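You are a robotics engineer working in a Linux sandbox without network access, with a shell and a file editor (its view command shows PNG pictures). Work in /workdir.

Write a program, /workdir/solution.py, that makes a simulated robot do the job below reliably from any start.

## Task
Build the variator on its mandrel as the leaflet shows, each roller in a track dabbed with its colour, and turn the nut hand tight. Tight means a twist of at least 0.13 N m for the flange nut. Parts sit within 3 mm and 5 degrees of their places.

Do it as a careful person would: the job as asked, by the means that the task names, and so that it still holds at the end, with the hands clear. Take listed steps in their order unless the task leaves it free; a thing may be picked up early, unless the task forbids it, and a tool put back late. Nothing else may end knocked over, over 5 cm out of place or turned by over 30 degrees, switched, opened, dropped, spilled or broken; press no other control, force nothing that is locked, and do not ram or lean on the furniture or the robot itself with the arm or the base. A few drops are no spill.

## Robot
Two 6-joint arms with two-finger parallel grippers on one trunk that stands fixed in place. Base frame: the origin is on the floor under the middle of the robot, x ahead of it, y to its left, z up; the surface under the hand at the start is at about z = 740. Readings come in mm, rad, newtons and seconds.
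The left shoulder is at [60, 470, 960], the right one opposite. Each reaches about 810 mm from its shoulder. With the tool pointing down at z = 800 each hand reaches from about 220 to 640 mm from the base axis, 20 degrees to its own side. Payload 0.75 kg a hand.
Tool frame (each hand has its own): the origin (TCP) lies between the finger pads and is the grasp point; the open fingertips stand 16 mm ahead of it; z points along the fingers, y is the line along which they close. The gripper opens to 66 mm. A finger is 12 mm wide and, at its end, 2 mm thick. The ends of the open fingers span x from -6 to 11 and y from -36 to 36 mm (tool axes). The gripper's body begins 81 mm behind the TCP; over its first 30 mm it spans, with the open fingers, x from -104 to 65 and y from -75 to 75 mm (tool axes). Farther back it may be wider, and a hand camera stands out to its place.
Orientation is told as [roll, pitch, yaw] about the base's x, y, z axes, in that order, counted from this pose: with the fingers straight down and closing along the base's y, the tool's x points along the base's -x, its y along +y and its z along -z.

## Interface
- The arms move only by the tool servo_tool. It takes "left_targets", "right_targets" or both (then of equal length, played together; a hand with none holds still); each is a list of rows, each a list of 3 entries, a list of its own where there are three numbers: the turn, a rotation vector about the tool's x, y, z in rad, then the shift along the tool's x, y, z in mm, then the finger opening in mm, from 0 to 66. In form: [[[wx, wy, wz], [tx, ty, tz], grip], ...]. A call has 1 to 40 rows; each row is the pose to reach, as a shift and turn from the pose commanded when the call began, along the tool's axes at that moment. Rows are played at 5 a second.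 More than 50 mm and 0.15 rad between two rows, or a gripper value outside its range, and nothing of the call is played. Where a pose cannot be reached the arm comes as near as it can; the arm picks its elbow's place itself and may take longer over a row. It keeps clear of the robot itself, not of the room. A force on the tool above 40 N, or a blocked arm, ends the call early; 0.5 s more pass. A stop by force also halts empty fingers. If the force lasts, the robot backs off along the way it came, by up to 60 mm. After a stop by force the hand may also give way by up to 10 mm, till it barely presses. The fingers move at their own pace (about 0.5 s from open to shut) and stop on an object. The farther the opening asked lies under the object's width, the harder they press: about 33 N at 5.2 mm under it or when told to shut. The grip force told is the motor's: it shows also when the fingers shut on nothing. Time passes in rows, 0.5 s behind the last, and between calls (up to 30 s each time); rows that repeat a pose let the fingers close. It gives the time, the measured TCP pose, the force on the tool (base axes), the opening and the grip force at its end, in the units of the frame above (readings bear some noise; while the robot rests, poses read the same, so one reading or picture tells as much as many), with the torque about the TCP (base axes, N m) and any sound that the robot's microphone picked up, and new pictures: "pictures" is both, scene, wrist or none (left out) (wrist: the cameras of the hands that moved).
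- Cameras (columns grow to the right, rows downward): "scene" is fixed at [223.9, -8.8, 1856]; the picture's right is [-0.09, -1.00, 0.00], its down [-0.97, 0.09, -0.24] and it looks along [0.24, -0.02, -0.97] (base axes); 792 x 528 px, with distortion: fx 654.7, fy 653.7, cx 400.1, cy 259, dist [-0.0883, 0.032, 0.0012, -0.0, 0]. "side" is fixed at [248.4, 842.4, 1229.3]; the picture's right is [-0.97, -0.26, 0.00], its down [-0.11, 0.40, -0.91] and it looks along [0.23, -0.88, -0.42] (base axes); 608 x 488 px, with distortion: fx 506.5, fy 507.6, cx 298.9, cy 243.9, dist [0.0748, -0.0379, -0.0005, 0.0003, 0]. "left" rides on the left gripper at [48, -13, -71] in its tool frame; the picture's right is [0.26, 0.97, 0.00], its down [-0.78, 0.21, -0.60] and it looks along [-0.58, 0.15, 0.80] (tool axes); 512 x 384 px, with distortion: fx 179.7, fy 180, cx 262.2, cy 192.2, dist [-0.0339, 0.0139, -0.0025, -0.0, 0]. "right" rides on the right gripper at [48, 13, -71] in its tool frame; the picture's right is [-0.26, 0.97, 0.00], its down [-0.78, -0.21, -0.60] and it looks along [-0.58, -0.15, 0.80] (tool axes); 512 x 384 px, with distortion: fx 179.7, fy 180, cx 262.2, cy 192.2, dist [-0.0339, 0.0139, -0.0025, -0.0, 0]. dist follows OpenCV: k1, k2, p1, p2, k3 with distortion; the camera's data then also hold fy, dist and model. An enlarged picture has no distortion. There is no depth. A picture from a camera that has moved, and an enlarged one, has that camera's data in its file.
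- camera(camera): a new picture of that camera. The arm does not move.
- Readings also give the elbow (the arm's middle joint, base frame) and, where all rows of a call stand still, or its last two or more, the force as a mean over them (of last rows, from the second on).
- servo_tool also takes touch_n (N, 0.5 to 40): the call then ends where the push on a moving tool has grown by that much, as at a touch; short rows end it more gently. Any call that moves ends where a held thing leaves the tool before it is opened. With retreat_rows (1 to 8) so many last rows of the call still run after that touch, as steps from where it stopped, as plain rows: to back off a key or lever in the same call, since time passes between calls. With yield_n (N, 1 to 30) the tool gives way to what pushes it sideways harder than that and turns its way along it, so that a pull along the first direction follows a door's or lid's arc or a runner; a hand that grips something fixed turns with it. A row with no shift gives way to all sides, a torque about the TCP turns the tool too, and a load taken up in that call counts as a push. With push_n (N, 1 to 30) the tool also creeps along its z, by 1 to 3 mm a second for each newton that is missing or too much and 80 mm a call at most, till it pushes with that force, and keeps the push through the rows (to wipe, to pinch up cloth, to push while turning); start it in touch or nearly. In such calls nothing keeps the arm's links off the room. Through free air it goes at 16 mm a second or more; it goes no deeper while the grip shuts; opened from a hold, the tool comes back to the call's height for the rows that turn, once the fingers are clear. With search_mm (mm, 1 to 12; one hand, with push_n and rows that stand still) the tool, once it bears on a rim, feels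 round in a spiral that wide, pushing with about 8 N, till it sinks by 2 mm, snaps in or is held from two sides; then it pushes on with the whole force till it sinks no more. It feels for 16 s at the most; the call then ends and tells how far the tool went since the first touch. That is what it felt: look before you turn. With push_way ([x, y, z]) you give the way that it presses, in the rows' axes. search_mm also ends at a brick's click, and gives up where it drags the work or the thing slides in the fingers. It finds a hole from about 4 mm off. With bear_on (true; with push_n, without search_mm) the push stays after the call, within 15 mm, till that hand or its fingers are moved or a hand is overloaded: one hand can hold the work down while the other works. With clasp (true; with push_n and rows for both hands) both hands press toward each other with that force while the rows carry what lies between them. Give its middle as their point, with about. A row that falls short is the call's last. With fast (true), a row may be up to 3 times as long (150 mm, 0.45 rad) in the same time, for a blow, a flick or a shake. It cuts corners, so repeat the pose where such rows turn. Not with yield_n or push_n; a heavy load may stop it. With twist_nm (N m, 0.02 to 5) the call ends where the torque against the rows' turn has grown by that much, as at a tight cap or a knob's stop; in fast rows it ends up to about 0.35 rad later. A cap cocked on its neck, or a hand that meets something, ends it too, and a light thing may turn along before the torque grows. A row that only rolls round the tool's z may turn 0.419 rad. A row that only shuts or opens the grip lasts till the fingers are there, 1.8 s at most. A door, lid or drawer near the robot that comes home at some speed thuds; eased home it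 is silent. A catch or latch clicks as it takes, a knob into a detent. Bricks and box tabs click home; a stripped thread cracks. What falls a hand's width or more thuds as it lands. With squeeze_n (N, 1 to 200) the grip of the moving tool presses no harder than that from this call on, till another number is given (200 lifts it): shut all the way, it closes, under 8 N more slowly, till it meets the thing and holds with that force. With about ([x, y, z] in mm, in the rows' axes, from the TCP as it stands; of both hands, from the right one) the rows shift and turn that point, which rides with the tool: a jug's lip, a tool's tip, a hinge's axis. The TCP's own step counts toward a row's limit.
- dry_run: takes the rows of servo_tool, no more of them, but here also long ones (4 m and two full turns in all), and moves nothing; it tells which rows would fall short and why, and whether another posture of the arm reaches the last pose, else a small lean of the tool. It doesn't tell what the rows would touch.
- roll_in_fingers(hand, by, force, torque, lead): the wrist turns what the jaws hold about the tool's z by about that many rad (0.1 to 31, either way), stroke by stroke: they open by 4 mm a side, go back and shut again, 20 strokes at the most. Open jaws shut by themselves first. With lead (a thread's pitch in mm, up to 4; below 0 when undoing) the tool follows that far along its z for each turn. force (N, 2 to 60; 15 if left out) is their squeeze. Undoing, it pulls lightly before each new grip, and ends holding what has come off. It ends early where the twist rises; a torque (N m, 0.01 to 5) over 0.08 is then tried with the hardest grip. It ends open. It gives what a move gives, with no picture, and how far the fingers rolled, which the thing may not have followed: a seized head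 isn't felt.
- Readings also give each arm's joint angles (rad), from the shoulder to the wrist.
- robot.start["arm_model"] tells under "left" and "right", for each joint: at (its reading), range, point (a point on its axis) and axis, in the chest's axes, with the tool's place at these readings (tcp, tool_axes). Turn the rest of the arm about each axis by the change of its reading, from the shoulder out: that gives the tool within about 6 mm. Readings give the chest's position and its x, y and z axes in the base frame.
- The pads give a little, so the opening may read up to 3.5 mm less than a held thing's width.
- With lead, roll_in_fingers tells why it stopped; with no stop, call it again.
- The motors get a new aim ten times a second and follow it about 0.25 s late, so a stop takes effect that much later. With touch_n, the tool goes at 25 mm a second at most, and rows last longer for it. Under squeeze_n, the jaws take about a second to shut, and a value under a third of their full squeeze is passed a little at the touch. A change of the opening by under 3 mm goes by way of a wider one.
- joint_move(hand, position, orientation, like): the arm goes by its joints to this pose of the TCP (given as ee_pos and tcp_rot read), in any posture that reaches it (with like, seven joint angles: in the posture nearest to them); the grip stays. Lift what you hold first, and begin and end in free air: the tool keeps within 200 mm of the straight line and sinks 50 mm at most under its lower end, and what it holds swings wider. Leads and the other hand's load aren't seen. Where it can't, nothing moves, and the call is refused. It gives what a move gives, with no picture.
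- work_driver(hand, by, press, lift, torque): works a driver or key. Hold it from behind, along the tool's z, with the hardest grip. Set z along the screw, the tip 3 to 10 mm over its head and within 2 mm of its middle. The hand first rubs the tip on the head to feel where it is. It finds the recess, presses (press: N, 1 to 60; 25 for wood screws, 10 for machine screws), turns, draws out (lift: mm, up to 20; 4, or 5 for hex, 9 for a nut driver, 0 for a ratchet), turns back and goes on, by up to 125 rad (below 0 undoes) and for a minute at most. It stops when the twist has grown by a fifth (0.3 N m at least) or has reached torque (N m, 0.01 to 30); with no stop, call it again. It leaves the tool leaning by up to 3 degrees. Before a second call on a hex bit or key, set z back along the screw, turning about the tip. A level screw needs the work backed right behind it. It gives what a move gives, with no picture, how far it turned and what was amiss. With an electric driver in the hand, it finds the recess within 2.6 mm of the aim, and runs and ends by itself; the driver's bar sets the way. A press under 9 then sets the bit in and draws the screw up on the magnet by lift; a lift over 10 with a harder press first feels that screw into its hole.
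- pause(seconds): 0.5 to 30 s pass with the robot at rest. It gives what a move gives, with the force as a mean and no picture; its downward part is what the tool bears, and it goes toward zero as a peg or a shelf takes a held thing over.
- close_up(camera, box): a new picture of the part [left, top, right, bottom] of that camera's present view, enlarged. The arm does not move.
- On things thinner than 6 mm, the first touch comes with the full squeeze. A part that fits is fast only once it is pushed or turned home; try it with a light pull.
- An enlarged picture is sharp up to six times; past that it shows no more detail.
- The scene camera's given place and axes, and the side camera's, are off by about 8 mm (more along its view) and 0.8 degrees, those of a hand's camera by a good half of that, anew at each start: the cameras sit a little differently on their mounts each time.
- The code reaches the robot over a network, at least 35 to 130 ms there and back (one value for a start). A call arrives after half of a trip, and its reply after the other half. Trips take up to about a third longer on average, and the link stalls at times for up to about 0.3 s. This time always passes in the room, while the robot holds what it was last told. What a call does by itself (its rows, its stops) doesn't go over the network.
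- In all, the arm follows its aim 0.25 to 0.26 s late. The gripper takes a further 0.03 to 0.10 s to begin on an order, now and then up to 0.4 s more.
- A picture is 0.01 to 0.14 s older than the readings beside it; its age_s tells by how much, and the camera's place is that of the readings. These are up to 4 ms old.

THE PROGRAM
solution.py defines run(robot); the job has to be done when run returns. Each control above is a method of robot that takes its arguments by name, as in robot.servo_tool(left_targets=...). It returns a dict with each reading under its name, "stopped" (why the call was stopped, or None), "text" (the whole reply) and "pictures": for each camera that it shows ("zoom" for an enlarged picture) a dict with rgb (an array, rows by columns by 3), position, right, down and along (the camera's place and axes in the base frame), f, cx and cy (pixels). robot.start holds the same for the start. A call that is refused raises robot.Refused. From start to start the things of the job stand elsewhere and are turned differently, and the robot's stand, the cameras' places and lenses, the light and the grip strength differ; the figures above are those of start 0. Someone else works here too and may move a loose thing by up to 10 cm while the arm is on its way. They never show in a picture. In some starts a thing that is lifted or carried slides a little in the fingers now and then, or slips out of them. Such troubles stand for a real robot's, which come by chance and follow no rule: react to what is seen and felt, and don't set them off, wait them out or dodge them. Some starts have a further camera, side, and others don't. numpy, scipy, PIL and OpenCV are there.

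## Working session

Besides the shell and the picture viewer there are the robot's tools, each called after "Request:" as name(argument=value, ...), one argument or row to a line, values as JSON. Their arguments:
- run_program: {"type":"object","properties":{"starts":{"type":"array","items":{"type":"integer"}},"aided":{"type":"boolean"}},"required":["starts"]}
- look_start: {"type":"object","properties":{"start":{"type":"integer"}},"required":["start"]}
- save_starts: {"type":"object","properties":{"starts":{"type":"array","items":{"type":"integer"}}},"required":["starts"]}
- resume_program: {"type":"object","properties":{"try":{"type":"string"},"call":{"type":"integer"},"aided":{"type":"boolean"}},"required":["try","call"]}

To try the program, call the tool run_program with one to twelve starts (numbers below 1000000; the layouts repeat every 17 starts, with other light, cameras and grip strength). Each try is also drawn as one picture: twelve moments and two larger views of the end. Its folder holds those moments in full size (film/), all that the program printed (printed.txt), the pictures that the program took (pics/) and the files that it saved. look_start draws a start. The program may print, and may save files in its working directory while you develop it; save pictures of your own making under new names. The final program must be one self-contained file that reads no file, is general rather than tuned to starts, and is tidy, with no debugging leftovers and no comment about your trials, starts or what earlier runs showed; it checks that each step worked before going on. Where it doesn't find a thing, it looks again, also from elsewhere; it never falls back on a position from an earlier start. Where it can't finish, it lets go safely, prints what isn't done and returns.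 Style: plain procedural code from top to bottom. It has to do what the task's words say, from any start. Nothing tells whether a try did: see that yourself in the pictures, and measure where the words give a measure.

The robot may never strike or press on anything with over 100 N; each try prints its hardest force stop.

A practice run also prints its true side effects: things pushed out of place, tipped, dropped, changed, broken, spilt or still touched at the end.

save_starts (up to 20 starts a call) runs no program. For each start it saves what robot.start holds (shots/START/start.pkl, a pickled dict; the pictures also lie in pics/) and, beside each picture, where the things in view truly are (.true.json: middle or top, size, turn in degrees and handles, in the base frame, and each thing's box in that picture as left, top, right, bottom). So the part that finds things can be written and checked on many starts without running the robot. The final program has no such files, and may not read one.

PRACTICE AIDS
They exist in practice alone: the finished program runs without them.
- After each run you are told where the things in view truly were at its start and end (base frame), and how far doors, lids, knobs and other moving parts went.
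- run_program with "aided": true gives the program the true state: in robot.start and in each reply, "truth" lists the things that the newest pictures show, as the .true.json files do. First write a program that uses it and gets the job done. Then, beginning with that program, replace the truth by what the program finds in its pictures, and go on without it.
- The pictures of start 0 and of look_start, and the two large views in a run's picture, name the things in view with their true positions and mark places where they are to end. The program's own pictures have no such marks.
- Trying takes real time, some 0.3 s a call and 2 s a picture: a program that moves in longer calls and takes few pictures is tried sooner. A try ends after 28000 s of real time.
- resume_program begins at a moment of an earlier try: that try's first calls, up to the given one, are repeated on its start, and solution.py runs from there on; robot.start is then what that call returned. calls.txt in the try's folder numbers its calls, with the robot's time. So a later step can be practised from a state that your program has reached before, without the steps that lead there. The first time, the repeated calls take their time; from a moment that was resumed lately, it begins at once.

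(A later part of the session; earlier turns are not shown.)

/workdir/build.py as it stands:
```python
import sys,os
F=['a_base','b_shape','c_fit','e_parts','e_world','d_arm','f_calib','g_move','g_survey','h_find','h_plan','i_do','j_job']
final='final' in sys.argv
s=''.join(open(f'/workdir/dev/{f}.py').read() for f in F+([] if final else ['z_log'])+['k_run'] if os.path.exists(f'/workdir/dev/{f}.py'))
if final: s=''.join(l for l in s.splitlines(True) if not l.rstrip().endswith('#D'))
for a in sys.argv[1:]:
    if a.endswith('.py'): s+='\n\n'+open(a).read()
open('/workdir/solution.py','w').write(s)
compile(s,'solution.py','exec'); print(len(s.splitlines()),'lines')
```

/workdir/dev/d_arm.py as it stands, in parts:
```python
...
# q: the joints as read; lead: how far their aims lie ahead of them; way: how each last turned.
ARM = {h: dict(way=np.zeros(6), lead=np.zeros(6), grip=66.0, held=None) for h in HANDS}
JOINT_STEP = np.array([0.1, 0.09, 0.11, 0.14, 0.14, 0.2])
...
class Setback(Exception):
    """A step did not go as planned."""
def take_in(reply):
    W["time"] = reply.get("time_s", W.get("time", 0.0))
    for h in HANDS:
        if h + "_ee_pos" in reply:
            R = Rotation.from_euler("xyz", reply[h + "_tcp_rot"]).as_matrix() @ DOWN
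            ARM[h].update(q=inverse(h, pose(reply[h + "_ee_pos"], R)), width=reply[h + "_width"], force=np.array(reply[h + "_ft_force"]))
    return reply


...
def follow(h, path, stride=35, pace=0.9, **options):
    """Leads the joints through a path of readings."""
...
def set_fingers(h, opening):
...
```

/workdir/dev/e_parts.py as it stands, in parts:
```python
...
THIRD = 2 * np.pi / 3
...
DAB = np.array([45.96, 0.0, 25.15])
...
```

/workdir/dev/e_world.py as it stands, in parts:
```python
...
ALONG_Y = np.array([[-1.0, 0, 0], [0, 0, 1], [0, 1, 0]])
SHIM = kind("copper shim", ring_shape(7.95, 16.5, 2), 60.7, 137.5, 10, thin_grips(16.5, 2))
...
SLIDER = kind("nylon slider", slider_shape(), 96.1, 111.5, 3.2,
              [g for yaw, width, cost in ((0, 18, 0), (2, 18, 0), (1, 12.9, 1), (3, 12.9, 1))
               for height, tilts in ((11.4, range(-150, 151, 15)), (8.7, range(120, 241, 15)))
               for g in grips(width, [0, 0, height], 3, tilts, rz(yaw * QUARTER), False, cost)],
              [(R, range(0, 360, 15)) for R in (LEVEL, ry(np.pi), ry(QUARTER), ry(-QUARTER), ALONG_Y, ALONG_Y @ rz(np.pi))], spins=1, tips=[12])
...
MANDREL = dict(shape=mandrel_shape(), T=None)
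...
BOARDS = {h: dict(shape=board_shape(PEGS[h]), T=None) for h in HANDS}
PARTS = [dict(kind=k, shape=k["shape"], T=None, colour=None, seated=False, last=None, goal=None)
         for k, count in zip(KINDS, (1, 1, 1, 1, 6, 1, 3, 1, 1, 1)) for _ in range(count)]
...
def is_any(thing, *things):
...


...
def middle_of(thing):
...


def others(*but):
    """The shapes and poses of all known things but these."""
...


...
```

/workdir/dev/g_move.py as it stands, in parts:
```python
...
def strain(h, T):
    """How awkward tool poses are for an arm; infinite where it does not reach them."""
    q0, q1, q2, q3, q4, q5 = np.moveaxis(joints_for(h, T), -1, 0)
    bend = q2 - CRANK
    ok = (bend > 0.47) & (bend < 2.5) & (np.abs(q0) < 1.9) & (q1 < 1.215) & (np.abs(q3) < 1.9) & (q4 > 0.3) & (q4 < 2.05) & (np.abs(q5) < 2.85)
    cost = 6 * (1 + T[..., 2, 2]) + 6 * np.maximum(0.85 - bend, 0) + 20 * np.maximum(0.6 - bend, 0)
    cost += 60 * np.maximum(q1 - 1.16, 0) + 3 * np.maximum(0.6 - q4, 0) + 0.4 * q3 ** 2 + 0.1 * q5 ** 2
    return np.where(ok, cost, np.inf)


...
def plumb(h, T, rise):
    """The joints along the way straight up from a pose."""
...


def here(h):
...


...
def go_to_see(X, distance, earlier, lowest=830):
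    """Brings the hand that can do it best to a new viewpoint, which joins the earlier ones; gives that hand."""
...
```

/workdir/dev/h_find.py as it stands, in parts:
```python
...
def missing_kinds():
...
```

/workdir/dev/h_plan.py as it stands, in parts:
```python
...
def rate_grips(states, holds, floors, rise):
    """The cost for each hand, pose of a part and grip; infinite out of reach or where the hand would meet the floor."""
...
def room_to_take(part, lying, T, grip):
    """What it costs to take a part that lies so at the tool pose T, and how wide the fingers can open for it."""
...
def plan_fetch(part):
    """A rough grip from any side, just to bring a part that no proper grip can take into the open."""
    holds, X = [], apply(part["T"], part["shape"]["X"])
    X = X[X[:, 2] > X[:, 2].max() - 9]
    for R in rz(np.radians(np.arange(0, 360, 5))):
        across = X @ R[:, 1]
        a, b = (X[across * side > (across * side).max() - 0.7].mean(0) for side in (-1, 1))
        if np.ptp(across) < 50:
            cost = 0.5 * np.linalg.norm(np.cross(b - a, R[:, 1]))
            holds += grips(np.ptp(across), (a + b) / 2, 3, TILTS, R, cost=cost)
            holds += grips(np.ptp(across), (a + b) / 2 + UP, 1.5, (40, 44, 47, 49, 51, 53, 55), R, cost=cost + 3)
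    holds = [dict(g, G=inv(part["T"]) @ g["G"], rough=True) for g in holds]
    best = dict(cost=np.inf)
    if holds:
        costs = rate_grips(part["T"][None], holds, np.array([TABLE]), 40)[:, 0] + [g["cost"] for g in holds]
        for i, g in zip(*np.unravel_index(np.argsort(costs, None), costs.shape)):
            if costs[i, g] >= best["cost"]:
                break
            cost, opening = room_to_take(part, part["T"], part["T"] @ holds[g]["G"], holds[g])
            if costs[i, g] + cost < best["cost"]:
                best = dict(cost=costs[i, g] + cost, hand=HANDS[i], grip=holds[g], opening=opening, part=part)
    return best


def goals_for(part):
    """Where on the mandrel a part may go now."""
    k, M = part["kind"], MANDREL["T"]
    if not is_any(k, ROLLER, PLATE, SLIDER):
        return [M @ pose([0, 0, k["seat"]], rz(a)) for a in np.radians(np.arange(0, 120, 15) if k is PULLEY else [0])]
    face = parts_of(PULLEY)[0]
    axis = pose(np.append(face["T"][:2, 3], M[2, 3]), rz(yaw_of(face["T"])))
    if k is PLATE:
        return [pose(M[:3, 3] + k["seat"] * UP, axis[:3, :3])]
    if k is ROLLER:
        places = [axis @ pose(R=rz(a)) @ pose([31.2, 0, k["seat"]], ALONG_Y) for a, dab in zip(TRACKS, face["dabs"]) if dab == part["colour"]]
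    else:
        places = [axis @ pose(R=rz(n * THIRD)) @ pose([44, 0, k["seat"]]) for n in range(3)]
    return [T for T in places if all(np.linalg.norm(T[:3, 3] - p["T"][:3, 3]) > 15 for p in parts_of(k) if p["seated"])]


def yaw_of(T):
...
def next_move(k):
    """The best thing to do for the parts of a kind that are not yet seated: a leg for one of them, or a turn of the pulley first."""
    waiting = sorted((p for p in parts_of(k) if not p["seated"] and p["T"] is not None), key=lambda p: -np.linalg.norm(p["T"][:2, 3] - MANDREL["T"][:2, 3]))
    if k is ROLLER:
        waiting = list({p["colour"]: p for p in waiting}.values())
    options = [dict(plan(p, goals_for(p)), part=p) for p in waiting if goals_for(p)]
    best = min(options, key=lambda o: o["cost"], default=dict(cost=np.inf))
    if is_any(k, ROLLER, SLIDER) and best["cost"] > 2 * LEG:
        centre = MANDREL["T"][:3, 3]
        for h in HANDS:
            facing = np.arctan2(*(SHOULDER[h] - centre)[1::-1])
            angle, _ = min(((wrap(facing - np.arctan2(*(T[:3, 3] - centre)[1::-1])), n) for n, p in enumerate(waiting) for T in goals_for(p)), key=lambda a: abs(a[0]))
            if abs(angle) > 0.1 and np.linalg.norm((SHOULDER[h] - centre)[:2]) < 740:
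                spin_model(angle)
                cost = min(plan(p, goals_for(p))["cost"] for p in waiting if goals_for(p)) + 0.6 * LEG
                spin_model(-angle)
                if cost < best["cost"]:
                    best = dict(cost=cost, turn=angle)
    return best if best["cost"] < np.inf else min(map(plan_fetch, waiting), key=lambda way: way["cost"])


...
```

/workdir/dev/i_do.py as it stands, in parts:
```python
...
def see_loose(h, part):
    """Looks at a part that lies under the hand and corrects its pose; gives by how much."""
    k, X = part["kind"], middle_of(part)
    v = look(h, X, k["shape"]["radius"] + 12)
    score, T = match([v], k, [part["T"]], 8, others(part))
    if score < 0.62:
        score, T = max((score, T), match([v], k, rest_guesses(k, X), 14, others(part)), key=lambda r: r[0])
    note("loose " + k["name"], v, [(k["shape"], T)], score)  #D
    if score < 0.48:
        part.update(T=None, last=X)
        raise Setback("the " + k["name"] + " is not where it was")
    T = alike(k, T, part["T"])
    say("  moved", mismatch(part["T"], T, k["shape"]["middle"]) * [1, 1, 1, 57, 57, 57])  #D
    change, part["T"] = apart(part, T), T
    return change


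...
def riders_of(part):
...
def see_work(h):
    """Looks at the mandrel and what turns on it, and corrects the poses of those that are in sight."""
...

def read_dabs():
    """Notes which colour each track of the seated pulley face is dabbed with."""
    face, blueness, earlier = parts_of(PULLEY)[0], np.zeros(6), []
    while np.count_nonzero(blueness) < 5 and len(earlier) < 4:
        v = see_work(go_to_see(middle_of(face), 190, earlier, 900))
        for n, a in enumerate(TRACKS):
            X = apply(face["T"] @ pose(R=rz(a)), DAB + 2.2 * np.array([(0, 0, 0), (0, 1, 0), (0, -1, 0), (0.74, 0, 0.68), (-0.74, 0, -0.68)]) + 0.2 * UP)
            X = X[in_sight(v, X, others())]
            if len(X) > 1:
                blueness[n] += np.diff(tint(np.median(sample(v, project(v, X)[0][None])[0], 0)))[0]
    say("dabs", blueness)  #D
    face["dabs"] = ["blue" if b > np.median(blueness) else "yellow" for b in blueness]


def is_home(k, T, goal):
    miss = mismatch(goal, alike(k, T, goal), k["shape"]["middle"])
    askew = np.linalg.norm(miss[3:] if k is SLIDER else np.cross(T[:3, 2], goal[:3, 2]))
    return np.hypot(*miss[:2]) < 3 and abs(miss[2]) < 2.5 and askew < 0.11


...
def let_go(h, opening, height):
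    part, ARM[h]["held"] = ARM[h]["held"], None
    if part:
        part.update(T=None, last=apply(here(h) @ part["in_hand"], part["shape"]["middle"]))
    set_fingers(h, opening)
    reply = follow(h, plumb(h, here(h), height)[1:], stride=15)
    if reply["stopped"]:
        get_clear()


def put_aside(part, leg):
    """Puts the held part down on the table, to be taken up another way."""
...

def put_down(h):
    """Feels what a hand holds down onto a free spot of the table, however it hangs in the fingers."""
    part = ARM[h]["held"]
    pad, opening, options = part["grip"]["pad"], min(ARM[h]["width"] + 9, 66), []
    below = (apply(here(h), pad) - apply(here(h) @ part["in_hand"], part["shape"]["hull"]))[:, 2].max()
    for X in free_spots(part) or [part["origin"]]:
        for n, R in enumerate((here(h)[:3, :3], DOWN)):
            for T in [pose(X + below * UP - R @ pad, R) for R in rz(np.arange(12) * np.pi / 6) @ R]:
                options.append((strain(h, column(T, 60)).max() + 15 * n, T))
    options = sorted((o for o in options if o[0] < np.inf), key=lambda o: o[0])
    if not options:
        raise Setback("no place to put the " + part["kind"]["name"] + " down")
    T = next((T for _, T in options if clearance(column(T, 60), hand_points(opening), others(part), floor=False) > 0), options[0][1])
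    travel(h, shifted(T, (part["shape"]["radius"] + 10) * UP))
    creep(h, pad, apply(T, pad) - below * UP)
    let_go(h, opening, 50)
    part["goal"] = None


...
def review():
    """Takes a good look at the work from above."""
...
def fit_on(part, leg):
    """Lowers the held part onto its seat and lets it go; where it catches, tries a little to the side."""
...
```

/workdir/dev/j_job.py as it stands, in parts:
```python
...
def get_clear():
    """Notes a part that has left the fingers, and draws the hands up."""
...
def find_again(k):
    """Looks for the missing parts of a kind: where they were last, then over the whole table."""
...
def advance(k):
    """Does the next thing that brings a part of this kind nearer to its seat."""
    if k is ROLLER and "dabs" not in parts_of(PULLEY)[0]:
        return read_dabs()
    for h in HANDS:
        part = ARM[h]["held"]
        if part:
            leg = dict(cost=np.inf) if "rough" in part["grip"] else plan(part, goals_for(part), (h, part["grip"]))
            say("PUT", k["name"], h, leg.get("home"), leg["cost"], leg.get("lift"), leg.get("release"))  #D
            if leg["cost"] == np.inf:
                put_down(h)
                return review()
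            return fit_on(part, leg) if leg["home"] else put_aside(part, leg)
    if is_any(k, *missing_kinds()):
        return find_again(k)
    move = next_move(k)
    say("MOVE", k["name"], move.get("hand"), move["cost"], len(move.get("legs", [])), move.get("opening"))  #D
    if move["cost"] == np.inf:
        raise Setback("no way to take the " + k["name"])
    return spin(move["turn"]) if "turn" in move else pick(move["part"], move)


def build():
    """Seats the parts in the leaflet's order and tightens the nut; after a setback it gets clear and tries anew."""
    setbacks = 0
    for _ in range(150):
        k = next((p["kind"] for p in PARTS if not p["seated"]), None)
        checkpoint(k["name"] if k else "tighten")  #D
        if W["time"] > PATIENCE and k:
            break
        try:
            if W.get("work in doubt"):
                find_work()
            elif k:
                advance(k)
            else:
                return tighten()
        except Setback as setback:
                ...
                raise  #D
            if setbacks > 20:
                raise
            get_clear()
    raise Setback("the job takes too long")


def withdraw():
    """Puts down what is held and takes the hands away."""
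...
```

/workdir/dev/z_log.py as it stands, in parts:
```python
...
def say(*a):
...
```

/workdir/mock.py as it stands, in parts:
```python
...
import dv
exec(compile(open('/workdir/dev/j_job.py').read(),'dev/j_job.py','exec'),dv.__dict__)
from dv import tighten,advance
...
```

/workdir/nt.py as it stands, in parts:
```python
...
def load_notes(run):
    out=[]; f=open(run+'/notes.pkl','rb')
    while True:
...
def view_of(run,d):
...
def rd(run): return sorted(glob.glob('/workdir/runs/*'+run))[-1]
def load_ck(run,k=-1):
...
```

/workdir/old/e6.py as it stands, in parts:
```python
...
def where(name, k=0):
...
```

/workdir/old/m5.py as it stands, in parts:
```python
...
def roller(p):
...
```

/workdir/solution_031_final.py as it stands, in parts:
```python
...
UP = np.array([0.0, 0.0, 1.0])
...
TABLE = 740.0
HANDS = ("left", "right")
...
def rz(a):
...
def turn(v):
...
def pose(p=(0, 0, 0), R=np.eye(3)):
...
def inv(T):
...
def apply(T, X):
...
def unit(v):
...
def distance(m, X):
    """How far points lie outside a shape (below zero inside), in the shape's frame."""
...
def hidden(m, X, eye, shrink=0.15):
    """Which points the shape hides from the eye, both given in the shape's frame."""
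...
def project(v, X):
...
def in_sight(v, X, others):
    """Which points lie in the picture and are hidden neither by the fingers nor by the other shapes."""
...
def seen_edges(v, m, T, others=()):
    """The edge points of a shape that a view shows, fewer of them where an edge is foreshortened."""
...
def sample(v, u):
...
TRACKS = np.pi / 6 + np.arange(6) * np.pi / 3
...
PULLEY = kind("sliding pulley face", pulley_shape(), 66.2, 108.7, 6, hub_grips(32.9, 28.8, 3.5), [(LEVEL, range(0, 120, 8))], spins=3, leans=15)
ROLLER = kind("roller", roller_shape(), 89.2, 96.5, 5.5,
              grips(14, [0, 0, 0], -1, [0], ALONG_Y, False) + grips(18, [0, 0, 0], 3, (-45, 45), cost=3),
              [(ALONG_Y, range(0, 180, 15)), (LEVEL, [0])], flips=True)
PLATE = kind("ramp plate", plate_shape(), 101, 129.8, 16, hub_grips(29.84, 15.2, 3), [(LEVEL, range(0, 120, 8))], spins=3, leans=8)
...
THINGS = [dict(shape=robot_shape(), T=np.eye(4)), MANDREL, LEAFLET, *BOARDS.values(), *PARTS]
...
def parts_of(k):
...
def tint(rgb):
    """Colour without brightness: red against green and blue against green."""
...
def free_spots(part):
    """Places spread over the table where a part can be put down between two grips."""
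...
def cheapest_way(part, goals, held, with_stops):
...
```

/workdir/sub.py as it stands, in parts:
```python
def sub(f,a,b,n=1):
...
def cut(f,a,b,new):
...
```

```bash
cd /workdir; cat dev/b_shape.py; sed -n 18,112p dev/e_parts.py; cat p1.py
```

```text
# ---------------------------------------------------------------- shapes

BLOCK_EDGES = np.array([(0, 1), (1, 2), (2, 3), (3, 0), (4, 5), (5, 6), (6, 7), (7, 4), (0, 4), (1, 5), (2, 6), (3, 7)])
BLOCK_FACES = np.array([(0, 1, 2), (4, 5, 6), (0, 1, 5), (1, 2, 6), (2, 3, 7), (3, 0, 4)])


def block(x0, x1, y0, y1, z0, z1, yaw=0.0):
    """The eight corners of a box, lower four first, turned about z."""
    return np.array([(x, y, z) for z in (z0, z1) for x, y in ((x0, y0), (x1, y0), (x1, y1), (x0, y1))], float) @ rz(yaw).T


def outline(points, closed=True):
    points = np.array(points, float)
    return [(points[k - 1], points[k]) for k in range(0 if closed else 1, len(points))]


def shape(tubes=(), blocks=(), circles=(), sides=(), lines=(), step=1.0):
    """A solid (tubes and convex blocks) with points along the edges that show in a picture.

    tubes: inner radius, outer radius, z0, z1[, x, y]; circles: radius, z[, x, y[, first and last angle]];
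    sides: radius, z0, z1[, x, y] of round walls, whose outlines depend on the view; lines: pairs of points."""
    X, D, S = [np.zeros((0, 3))], [np.zeros((0, 3))], [np.zeros((0, 4))]
    for c in circles:
        r, z, x, y, a0, a1 = tuple(c) + (0, 0, 0, 0, 0, 2 * np.pi)[len(c):]
        n = max(6, round((a1 - a0) * round(r) / step))
        a = a0 + (a1 - a0) * (np.arange(n) + 0.5) / n
        X.append(np.stack([x + r * np.cos(a), y + r * np.sin(a), z + 0 * a], 1))
        D.append(np.stack([-np.sin(a), np.cos(a), 0 * a], 1))
    for a, b in lines:
        a, b = np.array(a, float), np.array(b, float)
        n = max(1, round(round(np.linalg.norm(b - a)) / step))
        X.append(a + np.outer((np.arange(n) + 0.5) / n, b - a))
        D.append(np.tile(unit(b - a), (n, 1)))
    for s in sides:
        r, z0, z1, x, y = (tuple(s) + (0, 0))[:5]
        n = max(1, round(round(z1 - z0) / step))
        S += [[(x, y, z0 + (z1 - z0) * (k + 0.5) / n, r * sign) for k in range(n) for sign in (-1, 1)]]
    corners = np.array(blocks, float).reshape(-1, 8, 3)
    F = corners[:, BLOCK_FACES]
    normal = unit(np.cross(F[:, :, 1] - F[:, :, 0], F[:, :, 2] - F[:, :, 0]))
    normal *= np.sign(((F[:, :, 0] - corners.mean(1)[:, None]) * normal).sum(2))[..., None]
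    tubes = np.array([(tuple(t) + (0, 0))[:6] for t in tubes], float).reshape(-1, 6)
    a = np.arange(24) * np.pi / 12
    hull = np.vstack([corners.reshape(-1, 3)] + [np.stack([x + r * np.cos(a), y + r * np.sin(a), z + 0 * a], 1)
                                                 for _, r, z0, z1, x, y in tubes for z in (z0, z1)])
    middle = (hull.min(0) + hull.max(0)) / 2
    return dict(X=np.vstack(X), D=np.vstack(D), step=step, sides=np.vstack(S), tubes=tubes, normal=normal,
                offset=(normal * F[:, :, 0]).sum(2), hull=hull, middle=middle, half=hull.max(0) - middle,
                radius=np.linalg.norm(hull - middle, axis=1).max())


def distance(m, X):
    """How far points lie outside a shape (below zero inside), in the shape's frame."""
    d = np.full(len(X), 1e3)
    for r0, r1, z0, z1, x, y in m["tubes"]:
        r = np.hypot(X[:, 0] - x, X[:, 1] - y)
        a = np.maximum(r - r1, r0 - r) if r0 else r - r1
        b = np.maximum(z0 - X[:, 2], X[:, 2] - z1)
        d = np.minimum(d, np.where((a > 0) & (b > 0), np.hypot(a, b), np.maximum(a, b)))
    for normal, offset in zip(m["normal"], m["offset"]):
        d = np.minimum(d, (normal @ X.T - offset[:, None]).max(0))
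    return d


def hidden(m, X, eye, shrink=0.15):
    """Which points the shape hides from the eye, both given in the shape's frame."""
    V = unit(eye - X) + 1e-9
    far = np.linalg.norm(eye - X, axis=1)
    out = np.zeros(len(X), bool)
    a = V[:, 0] ** 2 + V[:, 1] ** 2
    for r0, r1, z0, z1, x, y in m["tubes"]:
        px, py = X[:, 0] - x, X[:, 1] - y
        mid = -(px * V[:, 0] + py * V[:, 1]) / a
        miss = (px + mid * V[:, 0]) ** 2 + (py + mid * V[:, 1]) ** 2
        outer = np.sqrt(np.maximum((r1 - shrink) ** 2 - miss, 0) / a)
        inner = np.sqrt(np.maximum((r0 + shrink) ** 2 * (r0 > 0) - miss, 0) / a)
        ta, tb = (z0 + shrink - X[:, 2]) / V[:, 2], (z1 - shrink - X[:, 2]) / V[:, 2]
        t0 = np.maximum(np.maximum(np.minimum(ta, tb), mid - outer), 0)
        t1 = np.minimum(np.minimum(np.maximum(ta, tb), mid + outer), far)
        out |= (t1 > t0) & ((t0 < mid - inner) | (t1 > mid + inner))
    if len(m["normal"]):
        rate = m["normal"] @ V.T
        t = (m["offset"][..., None] - shrink - m["normal"] @ X.T) / rate
        t0 = np.where(rate < 0, t, 0).max(1).clip(0)
        out |= (np.minimum(np.where(rate > 0, t, 1e9).min(1), far) > t0).any(0)
    return out


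def edge_points(m, eye):
    """All edge points of a shape with their directions, the outlines of its round walls included."""
    s = m["sides"]
    v = eye[:2] - s[:, :2]
    a = np.arctan2(v[:, 1], v[:, 0]) + np.sign(s[:, 3]) * np.arccos(np.minimum(np.abs(s[:, 3]) / np.hypot(*v.T), 1))
    walls = s[:, :3] + np.abs(s[:, 3:]) * np.stack([np.cos(a), np.sin(a), 0 * a], 1)
    return np.vstack([m["X"], walls]), np.vstack([m["D"], np.tile(UP, (len(s), 1))])
def pulley_shape():
    blocks = [block(42.6, 52.9, -1.9, 1.9, 15, 45.3, k * THIRD) for k in range(3)]
    lines = [e for b in blocks for e in b[BLOCK_EDGES[[4, 5, 6, 7, 8, 11]]]]
    a = np.arange(12) * np.pi / 6
    dab = DAB + 4.68 * np.stack([0.736 * np.cos(a), np.sin(a), 0.677 * np.cos(a)], 1)
    for yaw in TRACKS:
        walls = [block(18.2, 49, 7.7 * s, 9.9 * s, 8, 22.2, yaw) for s in (-1, 1)]
        stop = block(16.2, 20.4, -7.5, 7.5, 8, 22.2, yaw)
        ramp = block(34.2, 51.9, -7.5, 7.5, 8, 14.0, yaw)
        ramp[[5, 6], 2] = 30.3
        blocks += walls + [stop, ramp]
        lines += outline(dab @ rz(yaw).T) + list(stop[BLOCK_EDGES[[5]]]) + list(ramp[BLOCK_EDGES[[4, 5, 6]]])
        lines += [e for b in walls for e in b[BLOCK_EDGES[[4, 6]]]]
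    return shape(tubes=[(52.1, 55.4, 12, 36.26), (40, 59, 11, 13.7), (12.35, 16.45, 0, 33.3), (16, 40, 6, 13.7)], blocks=blocks, lines=lines,
                 circles=[(52.1, 36.26), (55.4, 36.26), (59, 11), (59, 13.7), (55.4, 13.7), (12.35, 33.3), (16.45, 33.3)],
                 sides=[(55.4, 14, 36), (16.45, 22, 33)], step=2)


def plate_shape():
    gap = np.arcsin(6.66 / 50)
    a = np.linspace(gap, THIRD - gap, 7)
    outer = 50 * np.stack([np.cos(a), np.sin(a)], 1)
    inner = np.vstack([[36, 6.66], 0.72 * outer[1:-1], rz(THIRD)[:2, :2] @ [36, -6.66]])
    blocks, lines, circles = [], [], [(14.92, 18), (14.92, 10.24), (8.08, 18)]
    for k in range(3):
        R = rz(k * THIRD).T
        blocks += [np.array([(*u, z) for z in (0, 2.5) for u in (inner[i], outer[i], outer[i + 1], inner[i + 1])]) @ R for i in range(6)]
        for z in (0.1, 2.5):
            lines += outline(np.array([(49.55, 6.66, z), (38.87, 6.66, z), (38.87, -6.66, z), (49.55, -6.66, z)]) @ R, False)
            circles.append((50, z, 0, 0, k * THIRD + gap, (k + 1) * THIRD - gap))
    return shape(tubes=[(7.3, 14.92, 7.7, 18), (28, 38.87, 0, 2.5), (20, 29, 2, 5), (14, 22, 4, 7.5), (12, 17, 7, 9.5)],
                 blocks=blocks, lines=lines, circles=circles, sides=[(14.92, 10.5, 17.5)], step=1.5)


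def ring_shape(bore, radius, height):
    return shape(tubes=[(bore, radius, 0, height)], circles=[(r, z) for r in (bore, radius) for z in (0, height)], step=1.2)


def boss_shape():
    return shape(tubes=[(7.35, 12, 0.9, 45.1), (8.2, 11.2, 0, 46)], sides=[(12, 1, 45)], step=1.2,
                 circles=[(r, 23 + s * z) for s in (-1, 1) for r, z in ((12.04, 22.1), (7.35, 22.1), (11.2, 23), (8.2, 23))])


def gear_shape():
    tooth = np.array([(19.05, -1.9), (21, -0.9), (21, 0.9), (19.05, 1.9)])
    lines = [e for k in range(22) for e in outline(np.insert(tooth, 2, 6.45, 1) @ rz(k * np.pi / 11).T, False)]
    return shape(tubes=[(7.4, 20, 0.5, 6.4), (8.2, 18.6, 0, 7)], lines=lines, circles=[(7.4, 6.2), (8.2, 7), (7.4, 0.8)], step=1.5)


def nut_shape():
    corners = [9.815 * rz(np.pi / 6 + k * np.pi / 3)[:, 0] for k in range(6)]
    low, high = np.add(corners, 2.6 * UP), np.add(corners, 12.3 * UP)
    return shape(tubes=[(6.4, 11.5, 0, 2), (6.4, 7.8, 12, 12.9)], blocks=[block(6.4, 8.5, -4.9, 4.9, 2, 12.3, k * np.pi / 3) for k in range(6)],
                 circles=[(11.5, 0), (11.5, 2), (6.4, 12.9), (6.4, 0)], lines=outline(high) + list(zip(low, high)))


def roller_shape():
    return shape(tubes=[(3.41, 9, -6.3, 6.3), (3.41, 8.3, -7, 7)], sides=[(9, -6, 6)],
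                 circles=[(r, s * z) for s in (-1, 1) for r, z in ((8.3, 7), (6.42, 7), (3.41, 7))])


def slider_shape():
    blocks, lines = [], []
    for back, half, z0, z1 in ((-4.43, 6, 0, 7.45), (-6.4, 9, 7.45, 15)):
        rim = np.array([(back, -half), (6.5, -half), (6.5, -2.65), (-2.1, -2.65), (-2.1, 2.65), (6.5, 2.65), (6.5, half), (back, half)])
        low, high = np.insert(rim, 2, z0, 1), np.insert(rim, 2, z1, 1)
        lines += list(zip(low, high)) + (outline(high) + outline(low[[5, 6, 7, 0, 1, 2]], False) if z0 else outline(low))
        blocks += [block(back, -2.1, -half, half, z0, z1), block(back, 6.5, 2.65, half, z0, z1), block(back, 6.5, -half, -2.65, z0, z1)]
    return shape(blocks=blocks, lines=lines)


def finger_corners(width, length):
    return [np.array([(x, side * (width / 2 + y), 15.19 - s) for s in (0, length) for x, y in (
        (-1.26 - 0.369 * s, 0.105 * s - 0.09), (8.74 + 0.192 * s, 0.105 * s - 0.09),
        (8.74 + 0.192 * s, 1.65 + 0.456 * s), (-1.26 - 0.369 * s, 1.65 + 0.456 * s))]) for side in (-1, 1)]


def fingers_shape(width):
    lines = [e for b in finger_corners(width, 38) for e in b[BLOCK_EDGES[[0, 1, 2, 3, 8, 9, 10]]]]
    return shape(blocks=finger_corners(width, 85), lines=lines, step=1.5)


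def board_shape(pegs):
    top = block(-140, 140, -110, 110, 0, 9)
    return shape(tubes=[(0, r, 9, z, x, y) for x, y, r, z in pegs], blocks=[top], lines=top[BLOCK_EDGES[4:8]], step=4)


def leaflet_shape():
    solid = block(0, 190, -209, 209, 0, 290)
    solid[[4, 7], 0] = 150
    return shape(blocks=[solid], step=3, lines=outline([(14, -210, 22), (0, -210, 2), (0, 210, 2), (14, 210, 22)], False))


def robot_shape():
    return shape(blocks=[block(-150, 195, -650, 650, 780, 845)], tubes=[(0, 90, 840, 1010, 60, y) for y in (-470, 470)])
from nt import *
import dv
RUNS={0:'018_start51',1:'018_start52',2:'015_start36',3:'017_start37',4:'017_start38',5:'017_start39',6:'017_start40',7:'017_start41',8:'018_start59',9:'017_start43',10:'017_start44',11:'018_start45',12:'018_start46',13:'018_start47',14:'018_start48',15:'018_start49',16:'018_start50'}
def setup(L):
    load_ck(rd(RUNS[L]))
    if L==1: parts_of(BOSS)[0]['T']=pose([528.5,206,740])
    if L==4: parts_of(GEAR)[0]['T']=BOARDS['right']['T']@STANDS['right'][0][1]
    if L==10: parts_of(PULLEY)[0]['T']=pose([567,295,749])
    if L==16: parts_of(BOSS)[0]['T']=pose([393,352,740])
    if L==9: parts_of(NUT)[0]['T']=pose(apply(BOARDS['left']['T'],[14,-8,9]))
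    if L==7: parts_of(SLIDER)[2]['T']=pose(apply(BOARDS['right']['T'],[104,-94,9]),rz(np.radians(67)))
def tl(leg,T):
    R=(T@leg['grip']['G'])[:3,:3]; return int(round(np.degrees(np.arctan2(R[2,0],-R[2,2]))))
if __name__=='__main__':
  for L in map(int,sys.argv[1:]):
    setup(L); print('layout',L); t00=time.process_time()
    for k in KINDS:
        if os.environ.get('ONLY') and k['name'][-3:] not in os.environ['ONLY']:
            for p in parts_of(k):
                p['T']=goals_for(p)[0]; p['seated']=True; p['dabs']=['blue','yellow']*3
            continue
        out=[]; t0=time.process_time()
        while any(not p['seated'] for p in parts_of(k)) and len(out)<25:
            m=next_move(k)
            if not np.isfinite(m['cost']): out.append('FAIL'); 
            if not np.isfinite(m['cost']):
                p=[p for p in parts_of(k) if not p['seated']][0]; p['T']=goals_for(p)[0]; p['seated']=True
            elif 'rough' in m.get('grip',{}):
                p=m['part']; T=p['T']@m['grip']['G']; out.append('FETCH%s(%d w%.1f c%.0f o%.0f q1 %.3f)'%(m['hand'][0],tl(m,p['T']),m['grip']['width'],m['cost'],m['opening']-m['grip']['width'],joints_for(m['hand'],T)[1]))
                p['T']=resting(p['shape'],p['T'][:3,:3],min(free_spots(p),key=lambda X:abs(np.linalg.norm((X-SHOULDER[m['hand']])[:2])-480)))
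            elif 'turn' in m:
                face=parts_of(PULLEY if k is ROLLER else PLATE)[0]
                try: s=plan_stroke(face,RIM_GRIPS if k is ROLLER else PLATE['grips'],m['turn']); out.append('turn%s%d/%d'%(s['hand'][0],np.degrees(s['angle']),np.degrees(m['turn']))); spin_model(s['angle'])
                except Setback: out.append('NOTURN'); spin_model(m['turn'])
                continue
            else:
                p=m['part']; out.append('%s%s(%d>%d c%.0f%s%s)'%(m['hand'][0],'H' if m['home'] else 's',tl(m,p['T']),tl(m,m['to']),m['cost'],(' l%d'%m['lift'] if m['lift'] else ''),' o%.0f'%(m['opening']-m['grip']['width']) if m['opening']-m['grip']['width']<11 else '')); p['T']=m['to']; p['seated']=m['home']
                if not m['home']:
                    R=p['T'][:3,:3]
                    if R[2,2]>0.7: R=turn(np.cross(R[:,2],UP)/max(1e-9,np.linalg.norm(np.cross(R[:,2],UP)))*np.arccos(min(1,R[2,2])))@R
                    p['T']=resting(p['shape'],R,middle_of(p))
            if k is PULLEY: p['dabs']=['blue','yellow']*3
        print('  ',k['name'][-6:],' '.join(out),'[%.0fs]'%(time.process_time()-t0))
```

```bash
cd /workdir; cat > t11.py <<'E'
from nt import *
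PATCH=2.5*np.array([(0,0,0),(0,1,0),(0,-1,0),(1,0,0),(-1,0,0)])+[30.7,0,27]
out=[]
for run in sorted(glob.glob('/workdir/runs/032_*'))+sorted(glob.glob('/workdir/runs/031_*'))[:6]:
    if not os.path.exists(run+'/notes.pkl') or '126' in run or '103' in run: continue
    N=load_notes(run); seen=set()
    load_ck(run,-1); face=parts_of(PULLEY)[0]
    if 'dabs' not in face: continue
    dabs=face['dabs']; iF=[t is face for t in THINGS].index(True); iR=[i for i,t in enumerate(THINGS) if t.get('kind') is ROLLER]; iP=[t.get('kind') is PLATE for t in THINGS].index(True)
    for d in N[::-1]:
        if not d['tag'].startswith('work sliding') or d['n'] in seen or d['score']<0.5: continue
        seen.add(d['n']); th=d['things']; F=d['items'][0][1]
        if th[iP] is not None and np.linalg.norm((th[iP]-F)[:2,3])<60: continue
        v=view_of(run,d); sight=unit(v['T'][:3,3]-F[:3,3])[2]
        solids=[(THINGS[i]['shape'],T) for i,T in enumerate(th) if T is not None and not (i in iR and abs(T[2,3]-829)<4)]
        for n,a in enumerate(TRACKS):
            X=apply(F@pose(R=rz(a)),PATCH); full=any(th[i] is not None and np.linalg.norm(th[i][:3,3]-X[0])<9 for i in iR)
            X=X[in_sight(v,X,solids)]
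            if len(X)>3:
                b=np.diff(tint(np.median(sample(v,project(v,X)[0][None])[0],0)))[0]
                out.append((dabs[n]=='blue',full,b,sight,int(run[-3:]),d['n'],n))
out=np.array(out,float); np.set_printoptions(precision=2,suppress=True,linewidth=160)
for steep in (0.85,0.7,0):
  for blue in (1,0):
    for full in (1,0):
        k=(out[:,0]==blue)&(out[:,1]==full)&(out[:,3]>steep); print(steep,'blue' if blue else 'yellow','full' if full else 'empty',k.sum(),np.percentile(out[k,2],[0,2,10,50,90,98,100]))
pickle.dump(out,open('/tmp/t11.pkl','wb'))
E
python3 t11.py
```

```text
0.85 blue full 101 [0.43 0.58 0.67 0.87 1.   1.07 1.08]
0.85 blue empty 114 [-0.22 -0.17 -0.14 -0.01  0.07  0.72  0.95]
0.85 yellow full 117 [-1.58 -1.49 -1.38 -1.21 -0.94 -0.75 -0.64]
0.85 yellow empty 99 [-0.91 -0.2  -0.12 -0.03  0.06  0.17  0.2 ]
0.7 blue full 273 [0.41 0.55 0.65 0.83 0.99 1.08 1.12]
0.7 blue empty 279 [-0.22 -0.19 -0.15 -0.03  0.13  0.78  0.95]
0.7 yellow full 264 [-1.58 -1.46 -1.39 -1.22 -1.01 -0.83 -0.64]
0.7 yellow empty 257 [-1.33 -1.18 -0.16 -0.05  0.08  0.15  0.2 ]
0 blue full 311 [0.41 0.54 0.63 0.82 0.99 1.09 1.16]
0 blue empty 356 [-0.22 -0.2  -0.16 -0.03  0.12  0.74  0.95]
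0 yellow full 318 [-1.58 -1.45 -1.38 -1.21 -1.   -0.84 -0.64]
0 yellow empty 328 [-1.33 -1.11 -0.15 -0.05  0.08  0.15  0.2 ]
```

```bash
cd /workdir; python3 -c "
import pickle,numpy as np
o=pickle.load(open('/tmp/t11.pkl','rb')); np.set_printoptions(precision=2,suppress=True,linewidth=160)
print(o[(o[:,1]==0)&(np.abs(o[:,2])>0.25)][:,[0,2,3,4,5,6]].tolist())" | sed 's/\([0-9]\.[0-9][0-9]\)[0-9]*/\1/g'
```

```text
[[1.0, 0.85, 0.75, 102.0, 139.0, 5.0], [0.0, -1.18, 0.73, 102.0, 128.0, 0.0], [1.0, 0.81, 0.74, 102.0, 120.0, 1.0], [0.0, -1.20, 0.74, 102.0, 112.0, 2.0], [1.0, 0.79, 0.74, 102.0, 104.0, 3.0], [0.0, -1.21, 0.74, 102.0, 96.0, 4.0], [0.0, -0.90, 0.95, 104.0, 123.0, 2.0], [1.0, 0.74, 0.95, 104.0, 112.0, 1.0], [1.0, 0.61, 0.75, 104.0, 110.0, 1.0], [0.0, -1.07, 0.75, 104.0, 102.0, 0.0], [1.0, 0.60, 0.75, 104.0, 94.0, 5.0], [1.0, 0.64, 0.91, 104.0, 86.0, 3.0], [0.0, -1.11, 0.75, 104.0, 77.0, 4.0], [1.0, 0.94, 0.98, 105.0, 120.0, 1.0], [1.0, 0.77, 0.74, 105.0, 118.0, 1.0], [0.0, -1.08, 0.73, 105.0, 110.0, 0.0], [1.0, 0.78, 0.76, 105.0, 102.0, 5.0], [0.0, -1.07, 0.74, 105.0, 94.0, 4.0], [0.0, -0.75, 0.95, 105.0, 86.0, 2.0], [1.0, 0.67, 0.72, 105.0, 80.0, 3.0], [0.0, -1.08, 0.74, 106.0, 128.0, 2.0], [1.0, 0.69, 0.76, 106.0, 114.0, 1.0], [0.0, -1.10, 0.73, 106.0, 106.0, 0.0], [0.0, -0.97, 0.83, 106.0, 98.0, 4.0], [1.0, 0.81, 0.82, 106.0, 88.0, 3.0], [1.0, 0.67, 0.74, 106.0, 79.0, 5.0], [0.0, -1.29, 0.74, 109.0, 134.0, 4.0], [1.0, 0.69, 0.76, 109.0, 126.0, 5.0], [0.0, -1.19, 0.77, 109.0, 118.0, 0.0], [1.0, 0.69, 0.75, 109.0, 110.0, 1.0], [1.0, 0.74, 0.97, 109.0, 102.0, 3.0], [0.0, -1.32, 0.75, 109.0, 96.0, 2.0]]
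```

```bash
cd /workdir; cat > ed6.py <<'E'
from sub import sub,cut
# fingers round something after opening
sub('dev/i_do.py','''    set_fingers(h, opening)
    reply = follow(h, plumb(h, here(h), height)[1:], stride=15)
''','''    set_fingers(h, opening)
    if ARM[h]["width"] > opening + 1.2:
        # The fingertips have sunk round the walls of a track, and would lift the pulley face.
        set_fingers(h, ARM[h]["width"] + 3.2)
    reply = follow(h, plumb(h, here(h), height)[1:], stride=15)
''')
# tracks
cut('dev/i_do.py','def read_dabs():','def is_home(','''def blueness(v, X, solids):
    """How much more blue than red a view shows at some points; zero if they are hidden."""
    X = X[in_sight(v, X, solids)]
    return np.diff(tint(np.median(sample(v, project(v, X)[0][None])[0], 0)))[0] if len(X) > 2 else 0.0


def read_tracks():
    """Notes which colour each track of the seated pulley face is dabbed with, and which tracks hold a roller.

    A knock may throw a roller out, or spin the face unseen by a third of a turn."""
    face, dabs, fillings, earlier = parts_of(PULLEY)[0], np.zeros(6), np.zeros(6), []
    patch, seated = 2.2 * np.array([(0, 0, 0), (0, 1, 0), (0, -1, 0), (0.74, 0, 0.68), (-0.74, 0, -0.68)]), riders_of(face)
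    while (not fillings.all() if seated else np.count_nonzero(dabs) < 5) and len(earlier) < 4:
        v = see_work(go_to_see(middle_of(face), 190, earlier, 900))
        for n, track in enumerate(face["T"] @ pose(R=rz(TRACKS))):
            dabs[n] += blueness(v, apply(track, DAB + patch + 0.2 * UP), others())
            fillings[n] = fillings[n] or blueness(v, apply(track, patch + [30.7, 0, 27]), others(*seated))
    say("tracks", dabs, fillings)  #D
    face.setdefault("dabs", ["blue" if b > np.median(dabs) else "yellow" for b in dabs])
    for part in seated:
        part.update(T=None, seated=False, last=middle_of(part), goal=part["T"])
    for T, dab, filling in sorted(zip(roller_places(), face["dabs"], fillings), key=lambda track: track[2] == 0):
        part = next((p for p in seated if p["colour"] == dab and not p["seated"]), None)
        if part and (filling == 0 or filling * (1 if dab == "blue" else -1) > 0.33):
            part.update(T=T, seated=True)
    face["counted"] = len(riders_of(face))


''')
sub('dev/h_plan.py','''def goals_for(part):
    """Where on the mandrel a part may go now."""
    k, M = part["kind"], MANDREL["T"]
    if not is_any(k, ROLLER, PLATE, SLIDER):
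        return [M @ pose([0, 0, k["seat"]], rz(a)) for a in np.radians(np.arange(0, 120, 15) if k is PULLEY else [0])]
    face = parts_of(PULLEY)[0]
    axis = pose(np.append(face["T"][:2, 3], M[2, 3]), rz(yaw_of(face["T"])))
    if k is PLATE:
        return [pose(M[:3, 3] + k["seat"] * UP, axis[:3, :3])]
    if k is ROLLER:
        places = [axis @ pose(R=rz(a)) @ pose([31.2, 0, k["seat"]], ALONG_Y) for a, dab in zip(TRACKS, face["dabs"]) if dab == part["colour"]]
    else:
        places = [axis @ pose(R=rz(n * THIRD)) @ pose([44, 0, k["seat"]]) for n in range(3)]
''','''def round_face(angles, place):
    """A place on the mandrel, turned with the seated pulley face and on by each of the angles."""
    face = parts_of(PULLEY)[0]["T"]
    return pose(np.append(face[:2, 3], MANDREL["T"][2, 3]), rz(yaw_of(face))) @ pose(R=rz(angles)) @ place


def roller_places():
    return round_face(TRACKS, pose([31.2, 0, ROLLER["seat"]], ALONG_Y))


def goals_for(part):
    """Where on the mandrel a part may go now."""
    k, M, face = part["kind"], MANDREL["T"], parts_of(PULLEY)[0]
    if not is_any(k, ROLLER, PLATE, SLIDER):
        return [M @ pose([0, 0, k["seat"]], rz(a)) for a in np.radians(np.arange(0, 120, 15) if k is PULLEY else [0])]
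    if k is PLATE:
        return [pose(M[:3, 3] + k["seat"] * UP, rz(yaw_of(face["T"])))]
    if k is ROLLER:
        places = [T for T, dab in zip(roller_places(), face["dabs"]) if dab == part["colour"]]
    else:
        places = round_face(np.arange(3) * THIRD, pose([44, 0, k["seat"]]))
''')
sub('dev/j_job.py','''    if k is ROLLER and "dabs" not in parts_of(PULLEY)[0]:
        return read_dabs()
    for h in HANDS:
''','''    for h in HANDS:
''')
sub('dev/j_job.py','''                put_down(h)
                return review()
            return fit_on(part, leg) if leg["home"] else put_aside(part, leg)
    if is_any(k, *missing_kinds()):
        return find_again(k)
''','''                put_down(h)
                find_again(part["kind"])
                return review()
            return fit_on(part, leg) if leg["home"] else put_aside(part, leg)
    counted = parts_of(PULLEY)[0].get("counted")
    if (k is ROLLER and counted is None) or (k is PLATE and counted != 6):
        return read_tracks()
    if is_any(k, *missing_kinds()):
        return find_again(k)
''')
sub('dev/j_job.py','''            if setbacks > 20:
                raise
            get_clear()
''','''            if setbacks > 20:
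                raise
            if k is ROLLER:
                parts_of(PULLEY)[0]["counted"] = None
            note_mishap()
            get_clear()
''')
sub('dev/i_do.py','''            return
    put_down(h)
    review()
''','''            return
    note_mishap()
    put_down(h)
    review()
''')
sub('dev/g_move.py','''    return np.where(ok, cost, np.inf)
''','''    for M in ARM[h]["mishaps"]:
        cost += 3 * np.exp(-(((T - M)[..., :3, :] / [0.3, 0.3, 0.3, 25]) ** 2).sum((-2, -1)))
    return np.where(ok, cost, np.inf)


def note_mishap():
    """Makes the present poses of the hands count as awkward, so that a step that keeps failing is tried another way."""
    for h in HANDS:
        ARM[h]["mishaps"].append(here(h))
''')
sub('dev/d_arm.py','grip=66.0, held=None)','grip=66.0, held=None, mishaps=[])')
# hidden part
sub('dev/i_do.py','''    if score < 0.48:
        part.update(T=None, last=X)
        raise Setback("the " + k["name"] + " is not where it was")
''','''    missed, part["missed"] = part["missed"], None
    if score < 0.48:
        shown, whole = (len(seen_edges(v, k["shape"], part["T"], solids)[0]) for solids in (others(part), []))
        if shown < 0.6 * whole and missed is not None and np.linalg.norm(X - missed) < 5:
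            # Something hides it from here, and it has just been seen at this place from elsewhere.
            return 0.0
        part.update(T=None, last=X, missed=X)
        raise Setback("the " + k["name"] + " is not where it was")
''')
sub('dev/e_world.py','last=None, goal=None)','last=None, missed=None, goal=None)')
# clearing
sub('dev/h_plan.py','''    holds = [dict(g, G=inv(part["T"]) @ g["G"], rough=True) for g in holds]
    best = dict(cost=np.inf)
    if holds:
        costs = rate_grips(part["T"][None], holds, np.array([TABLE]), 40)[:, 0] + [g["cost"] for g in holds]
        for i, g in zip(*np.unravel_index(np.argsort(costs, None), costs.shape)):
            if costs[i, g] >= best["cost"]:
                break
            cost, opening = room_to_take(part, part["T"], part["T"] @ holds[g]["G"], holds[g])
            if costs[i, g] + cost < best["cost"]:
                best = dict(cost=costs[i, g] + cost, hand=HANDS[i], grip=holds[g], opening=opening, part=part)
    return best
''','''    holds = [dict(g, G=inv(part["T"]) @ g["G"], rough=True) for g in holds] + [dict(g, rough=True) for g in part["kind"]["grips"]]
    costs = rate_grips(part["T"][None], holds, np.array([TABLE]), 40)[:, 0] + [g["cost"] for g in holds]
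    best = dict(cost=np.inf)
    for i, g in zip(*np.unravel_index(np.argsort(costs, None), costs.shape)):
        if costs[i, g] >= best["cost"]:
            break
        cost, opening = room_to_take(part, part["T"], part["T"] @ holds[g]["G"], holds[g])
        if costs[i, g] + cost < best["cost"]:
            best = dict(cost=costs[i, g] + cost, hand=HANDS[i], grip=holds[g], opening=opening, part=part)
    return best


def plan_clearing(part):
    """A rough grip on a loose neighbour that keeps the hand from a part."""
    near = [(p, p["T"]) for p in PARTS if p is not part and p["T"] is not None and not p["seated"]]
    near = sorted(near, key=lambda n: distance(n[0]["shape"], apply(inv(n[1]), middle_of(part)[None]))[0])[:4]
    hindrance = None
    for p, _ in near:
        if hindrance is None:
            p["T"] = None
            hindrance = p if plan_fetch(part)["cost"] < np.inf else None
    for p, T in near:
        p["T"] = T
    return plan_fetch(hindrance) if hindrance else dict(cost=np.inf)
''')
sub('dev/h_plan.py','''    return best if best["cost"] < np.inf else min(map(plan_fetch, waiting), key=lambda way: way["cost"])
''','''    for last_resort in (plan_fetch, plan_clearing):
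        if best["cost"] == np.inf:
            best = min(map(last_resort, waiting), key=lambda way: way["cost"])
    return best
''')
E
python3 ed6.py; python3 build.py; grep -n "TRACKS\b" dev/e_parts.py | head -2; cat dv.py | head -30
cat > /tmp/a.py <<'E'
import sys; sys.path.insert(0,'/workdir')
from nt import *
load_ck(rd('032_start120'),-1)
t=time.process_time(); m=next_move(SHIM); print(m['cost'],m.get('part',{}).get('kind',{}).get('name'),m.get('hand'),time.process_time()-t)
E
python3 /tmp/a.py
```

```text
2285 lines
6:TRACKS = np.pi / 6 + np.arange(6) * np.pi / 3
23:    for yaw in TRACKS:
import sys,glob,pickle,time
import numpy as np,cv2
from lg import load_log
from mont import mont
np.set_printoptions(linewidth=200,suppress=True,precision=2)
import os
for f in ('a_base','b_shape','c_fit','e_parts','e_world','d_arm','f_calib','g_move','g_survey','h_find','h_plan','i_do'):
    if os.path.exists(f'/workdir/dev/{f}.py'): exec(compile(open(f'/workdir/dev/{f}.py').read(),f'dev/{f}.py','exec'))
camT=camera_pose
def raw(v): return (v['rgb']//64).astype(np.uint8)
def draw(v,items,scale=1,others=()):
    im=cv2.resize(np.ascontiguousarray(raw(v)[...,::-1]),None,fx=scale,fy=scale,interpolation=cv2.INTER_CUBIC)
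    for m,T in items:
        X,D=seen_edges(v,m,T,others)
        if len(X)==0: continue
        u,n,_=edge_lines(v,apply(T,X),D@T[:3,:3].T); o,w=match_edges(v,u,n,1.0)
        for p,ww in zip(u,w): cv2.circle(im,tuple((((p+0.5)*scale-0.5)*16).astype(int)),14,(0,255,0) if ww>0.4 else (255,0,255),-1,cv2.LINE_AA,4)
    cv2.putText(im,v.get('name',''),(3,14),0,0.5,(0,0,255),1)
    return im
def rundir(s): return glob.glob(f'/workdir/runs/01[34]_start{s}')[0]
def load_survey(s):
    run=rundir(s); L=load_log(run); V={}
    SIGHTINGS.clear()
    for h in HANDS:
        CAL[h].update(error=np.zeros(18), belief=np.diag(ERROR_SPREAD ** -2), expected=np.zeros(18))
        d=[d for d in L if d['tag']=='servo_tool' and h in d['pictures']][0]
        CAL[h]['mount']=inv(pose(d[h+'_ee_pos'],Rotation.from_euler('xyz',d[h+'_tcp_rot']).as_matrix()@DOWN))@camT(d['pictures'][h])
    for d in L:
        if d['tag']=='servo_tool': take_in(d)
        if d['tag']=='close_up':
inf None None 0.998690408Traceback (most recent call last):
  File "/workdir/ed6.py", line 12, in <module>
    cut('dev/i_do.py','def read_dabs():','def is_home(','''def blueness(v, X, solids):
    ~~~^^^^^^^^^^^^^^^^^^^^^^^^^^^^^^^^^^^^^^^^^^^^^^^^^^^^^^^^^^^^^^^^^^^^^^^^^^^^^^^
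        """How much more blue than red a view shows at some points; zero if they are hidden."""
        ^^^^^^^^^^^^^^^^^^^^^^^^^^^^^^^^^^^^^^^^^^^^^^^^^^^^^^^^^^^^^^^^^^^^^^^^^^^^^^^^^^^^^^^
    ...<25 lines>...
    
    
    ''')
    ^^^^
  File "/workdir/sub.py", line 6, in cut
    f='/workdir/dev/'+f+'.py'; s=open(f).read(); i=s.index(a); j=s.index(b,i) if b else len(s); open(f,'w').write(s[:i]+new+s[j:])
                                 ~~~~^^^
FileNotFoundError: [Errno 2] No such file or directory: '/workdir/dev/dev/i_do.py.py'
```

```bash
cd /workdir; cat sub.py; diff -r dev dev_bak_032
```

```text
def sub(f,a,b,n=1):
    f='/workdir/dev/'+f+'.py' if '.' not in f else f
    s=open(f).read(); assert s.count(a)>=1,(f,a); assert n!=1 or s.count(a)==1,('many',f,a); open(f,'w').write(s.replace(a,b))

def cut(f,a,b,new):
    f='/workdir/dev/'+f+'.py'; s=open(f).read(); i=s.index(a); j=s.index(b,i) if b else len(s); open(f,'w').write(s[:i]+new+s[j:])
diff -r dev/i_do.py dev_bak_032/i_do.py
294,296d293
<     if ARM[h]["width"] > opening + 1.2:
<         # The fingertips have sunk round the walls of a track, and would lift the pulley face.
<         set_fingers(h, ARM[h]["width"] + 3.2)
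```

```bash
cd /workdir; cp dev_bak_032/i_do.py dev/i_do.py; sed -i "s#f='/workdir/dev/'+f+'.py'; s=open(f).read(); i=#f='/workdir/dev/'+f+'.py' if '.' not in f else f; s=open(f).read(); i=#" sub.py; python3 ed6.py && python3 build.py; python3 - <<'E'
import re
s=open('/workdir/dev/z_log.py').read()
print('ARM' in s)
E
python3 /tmp/a.py
```

```text
2342 lines
True
3.211333737484483 copper shim left 1.137956664
```

```bash
cd /workdir; cat > /tmp/a.py <<'E'
import sys; sys.path.insert(0,'/workdir')
import nt, dv
from nt import *
load_ck(rd('032_start120'),-1)
p=parts_of(SHIM)[0]
m=next_move(SHIM); T=p['T']@m['grip']['G']; print(T,m['opening'],m['grip']['cost'],m['grip']['width'])
n=[0,0]
o1,o2=dv.room_to_take,dv.room_to_leave
def a(*x): n[0]+=1; return o1(*x)
def b(*x): n[1]+=1; return o2(*x)
dv.room_to_take,dv.room_to_leave=a,b
for ws in (False,True):
    n[:]=0,0; t=time.process_time(); w=dv.cheapest_way(p,goals_for(p),None,ws); print(ws,w['cost'],n,time.process_time()-t)
print(free_spots(p))
E
python3 /tmp/a.py
```

```text
[[ -0.93   0.26   0.25 576.23]
 [  0.25   0.97  -0.07 204.77]
 [ -0.26   0.    -0.97 757.19]
 [  0.     0.     0.     1.  ]] 45.0 3 33.0
False inf [48, 5] 0.125116856
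True inf [603, 31] 0.9097599190000001
[array([410.,   0., 740.]), array([410., 165., 740.]), array([ 395., -180.,  740.]), array([500., 375., 749.]), array([ 440., -330.,  740.])]
```

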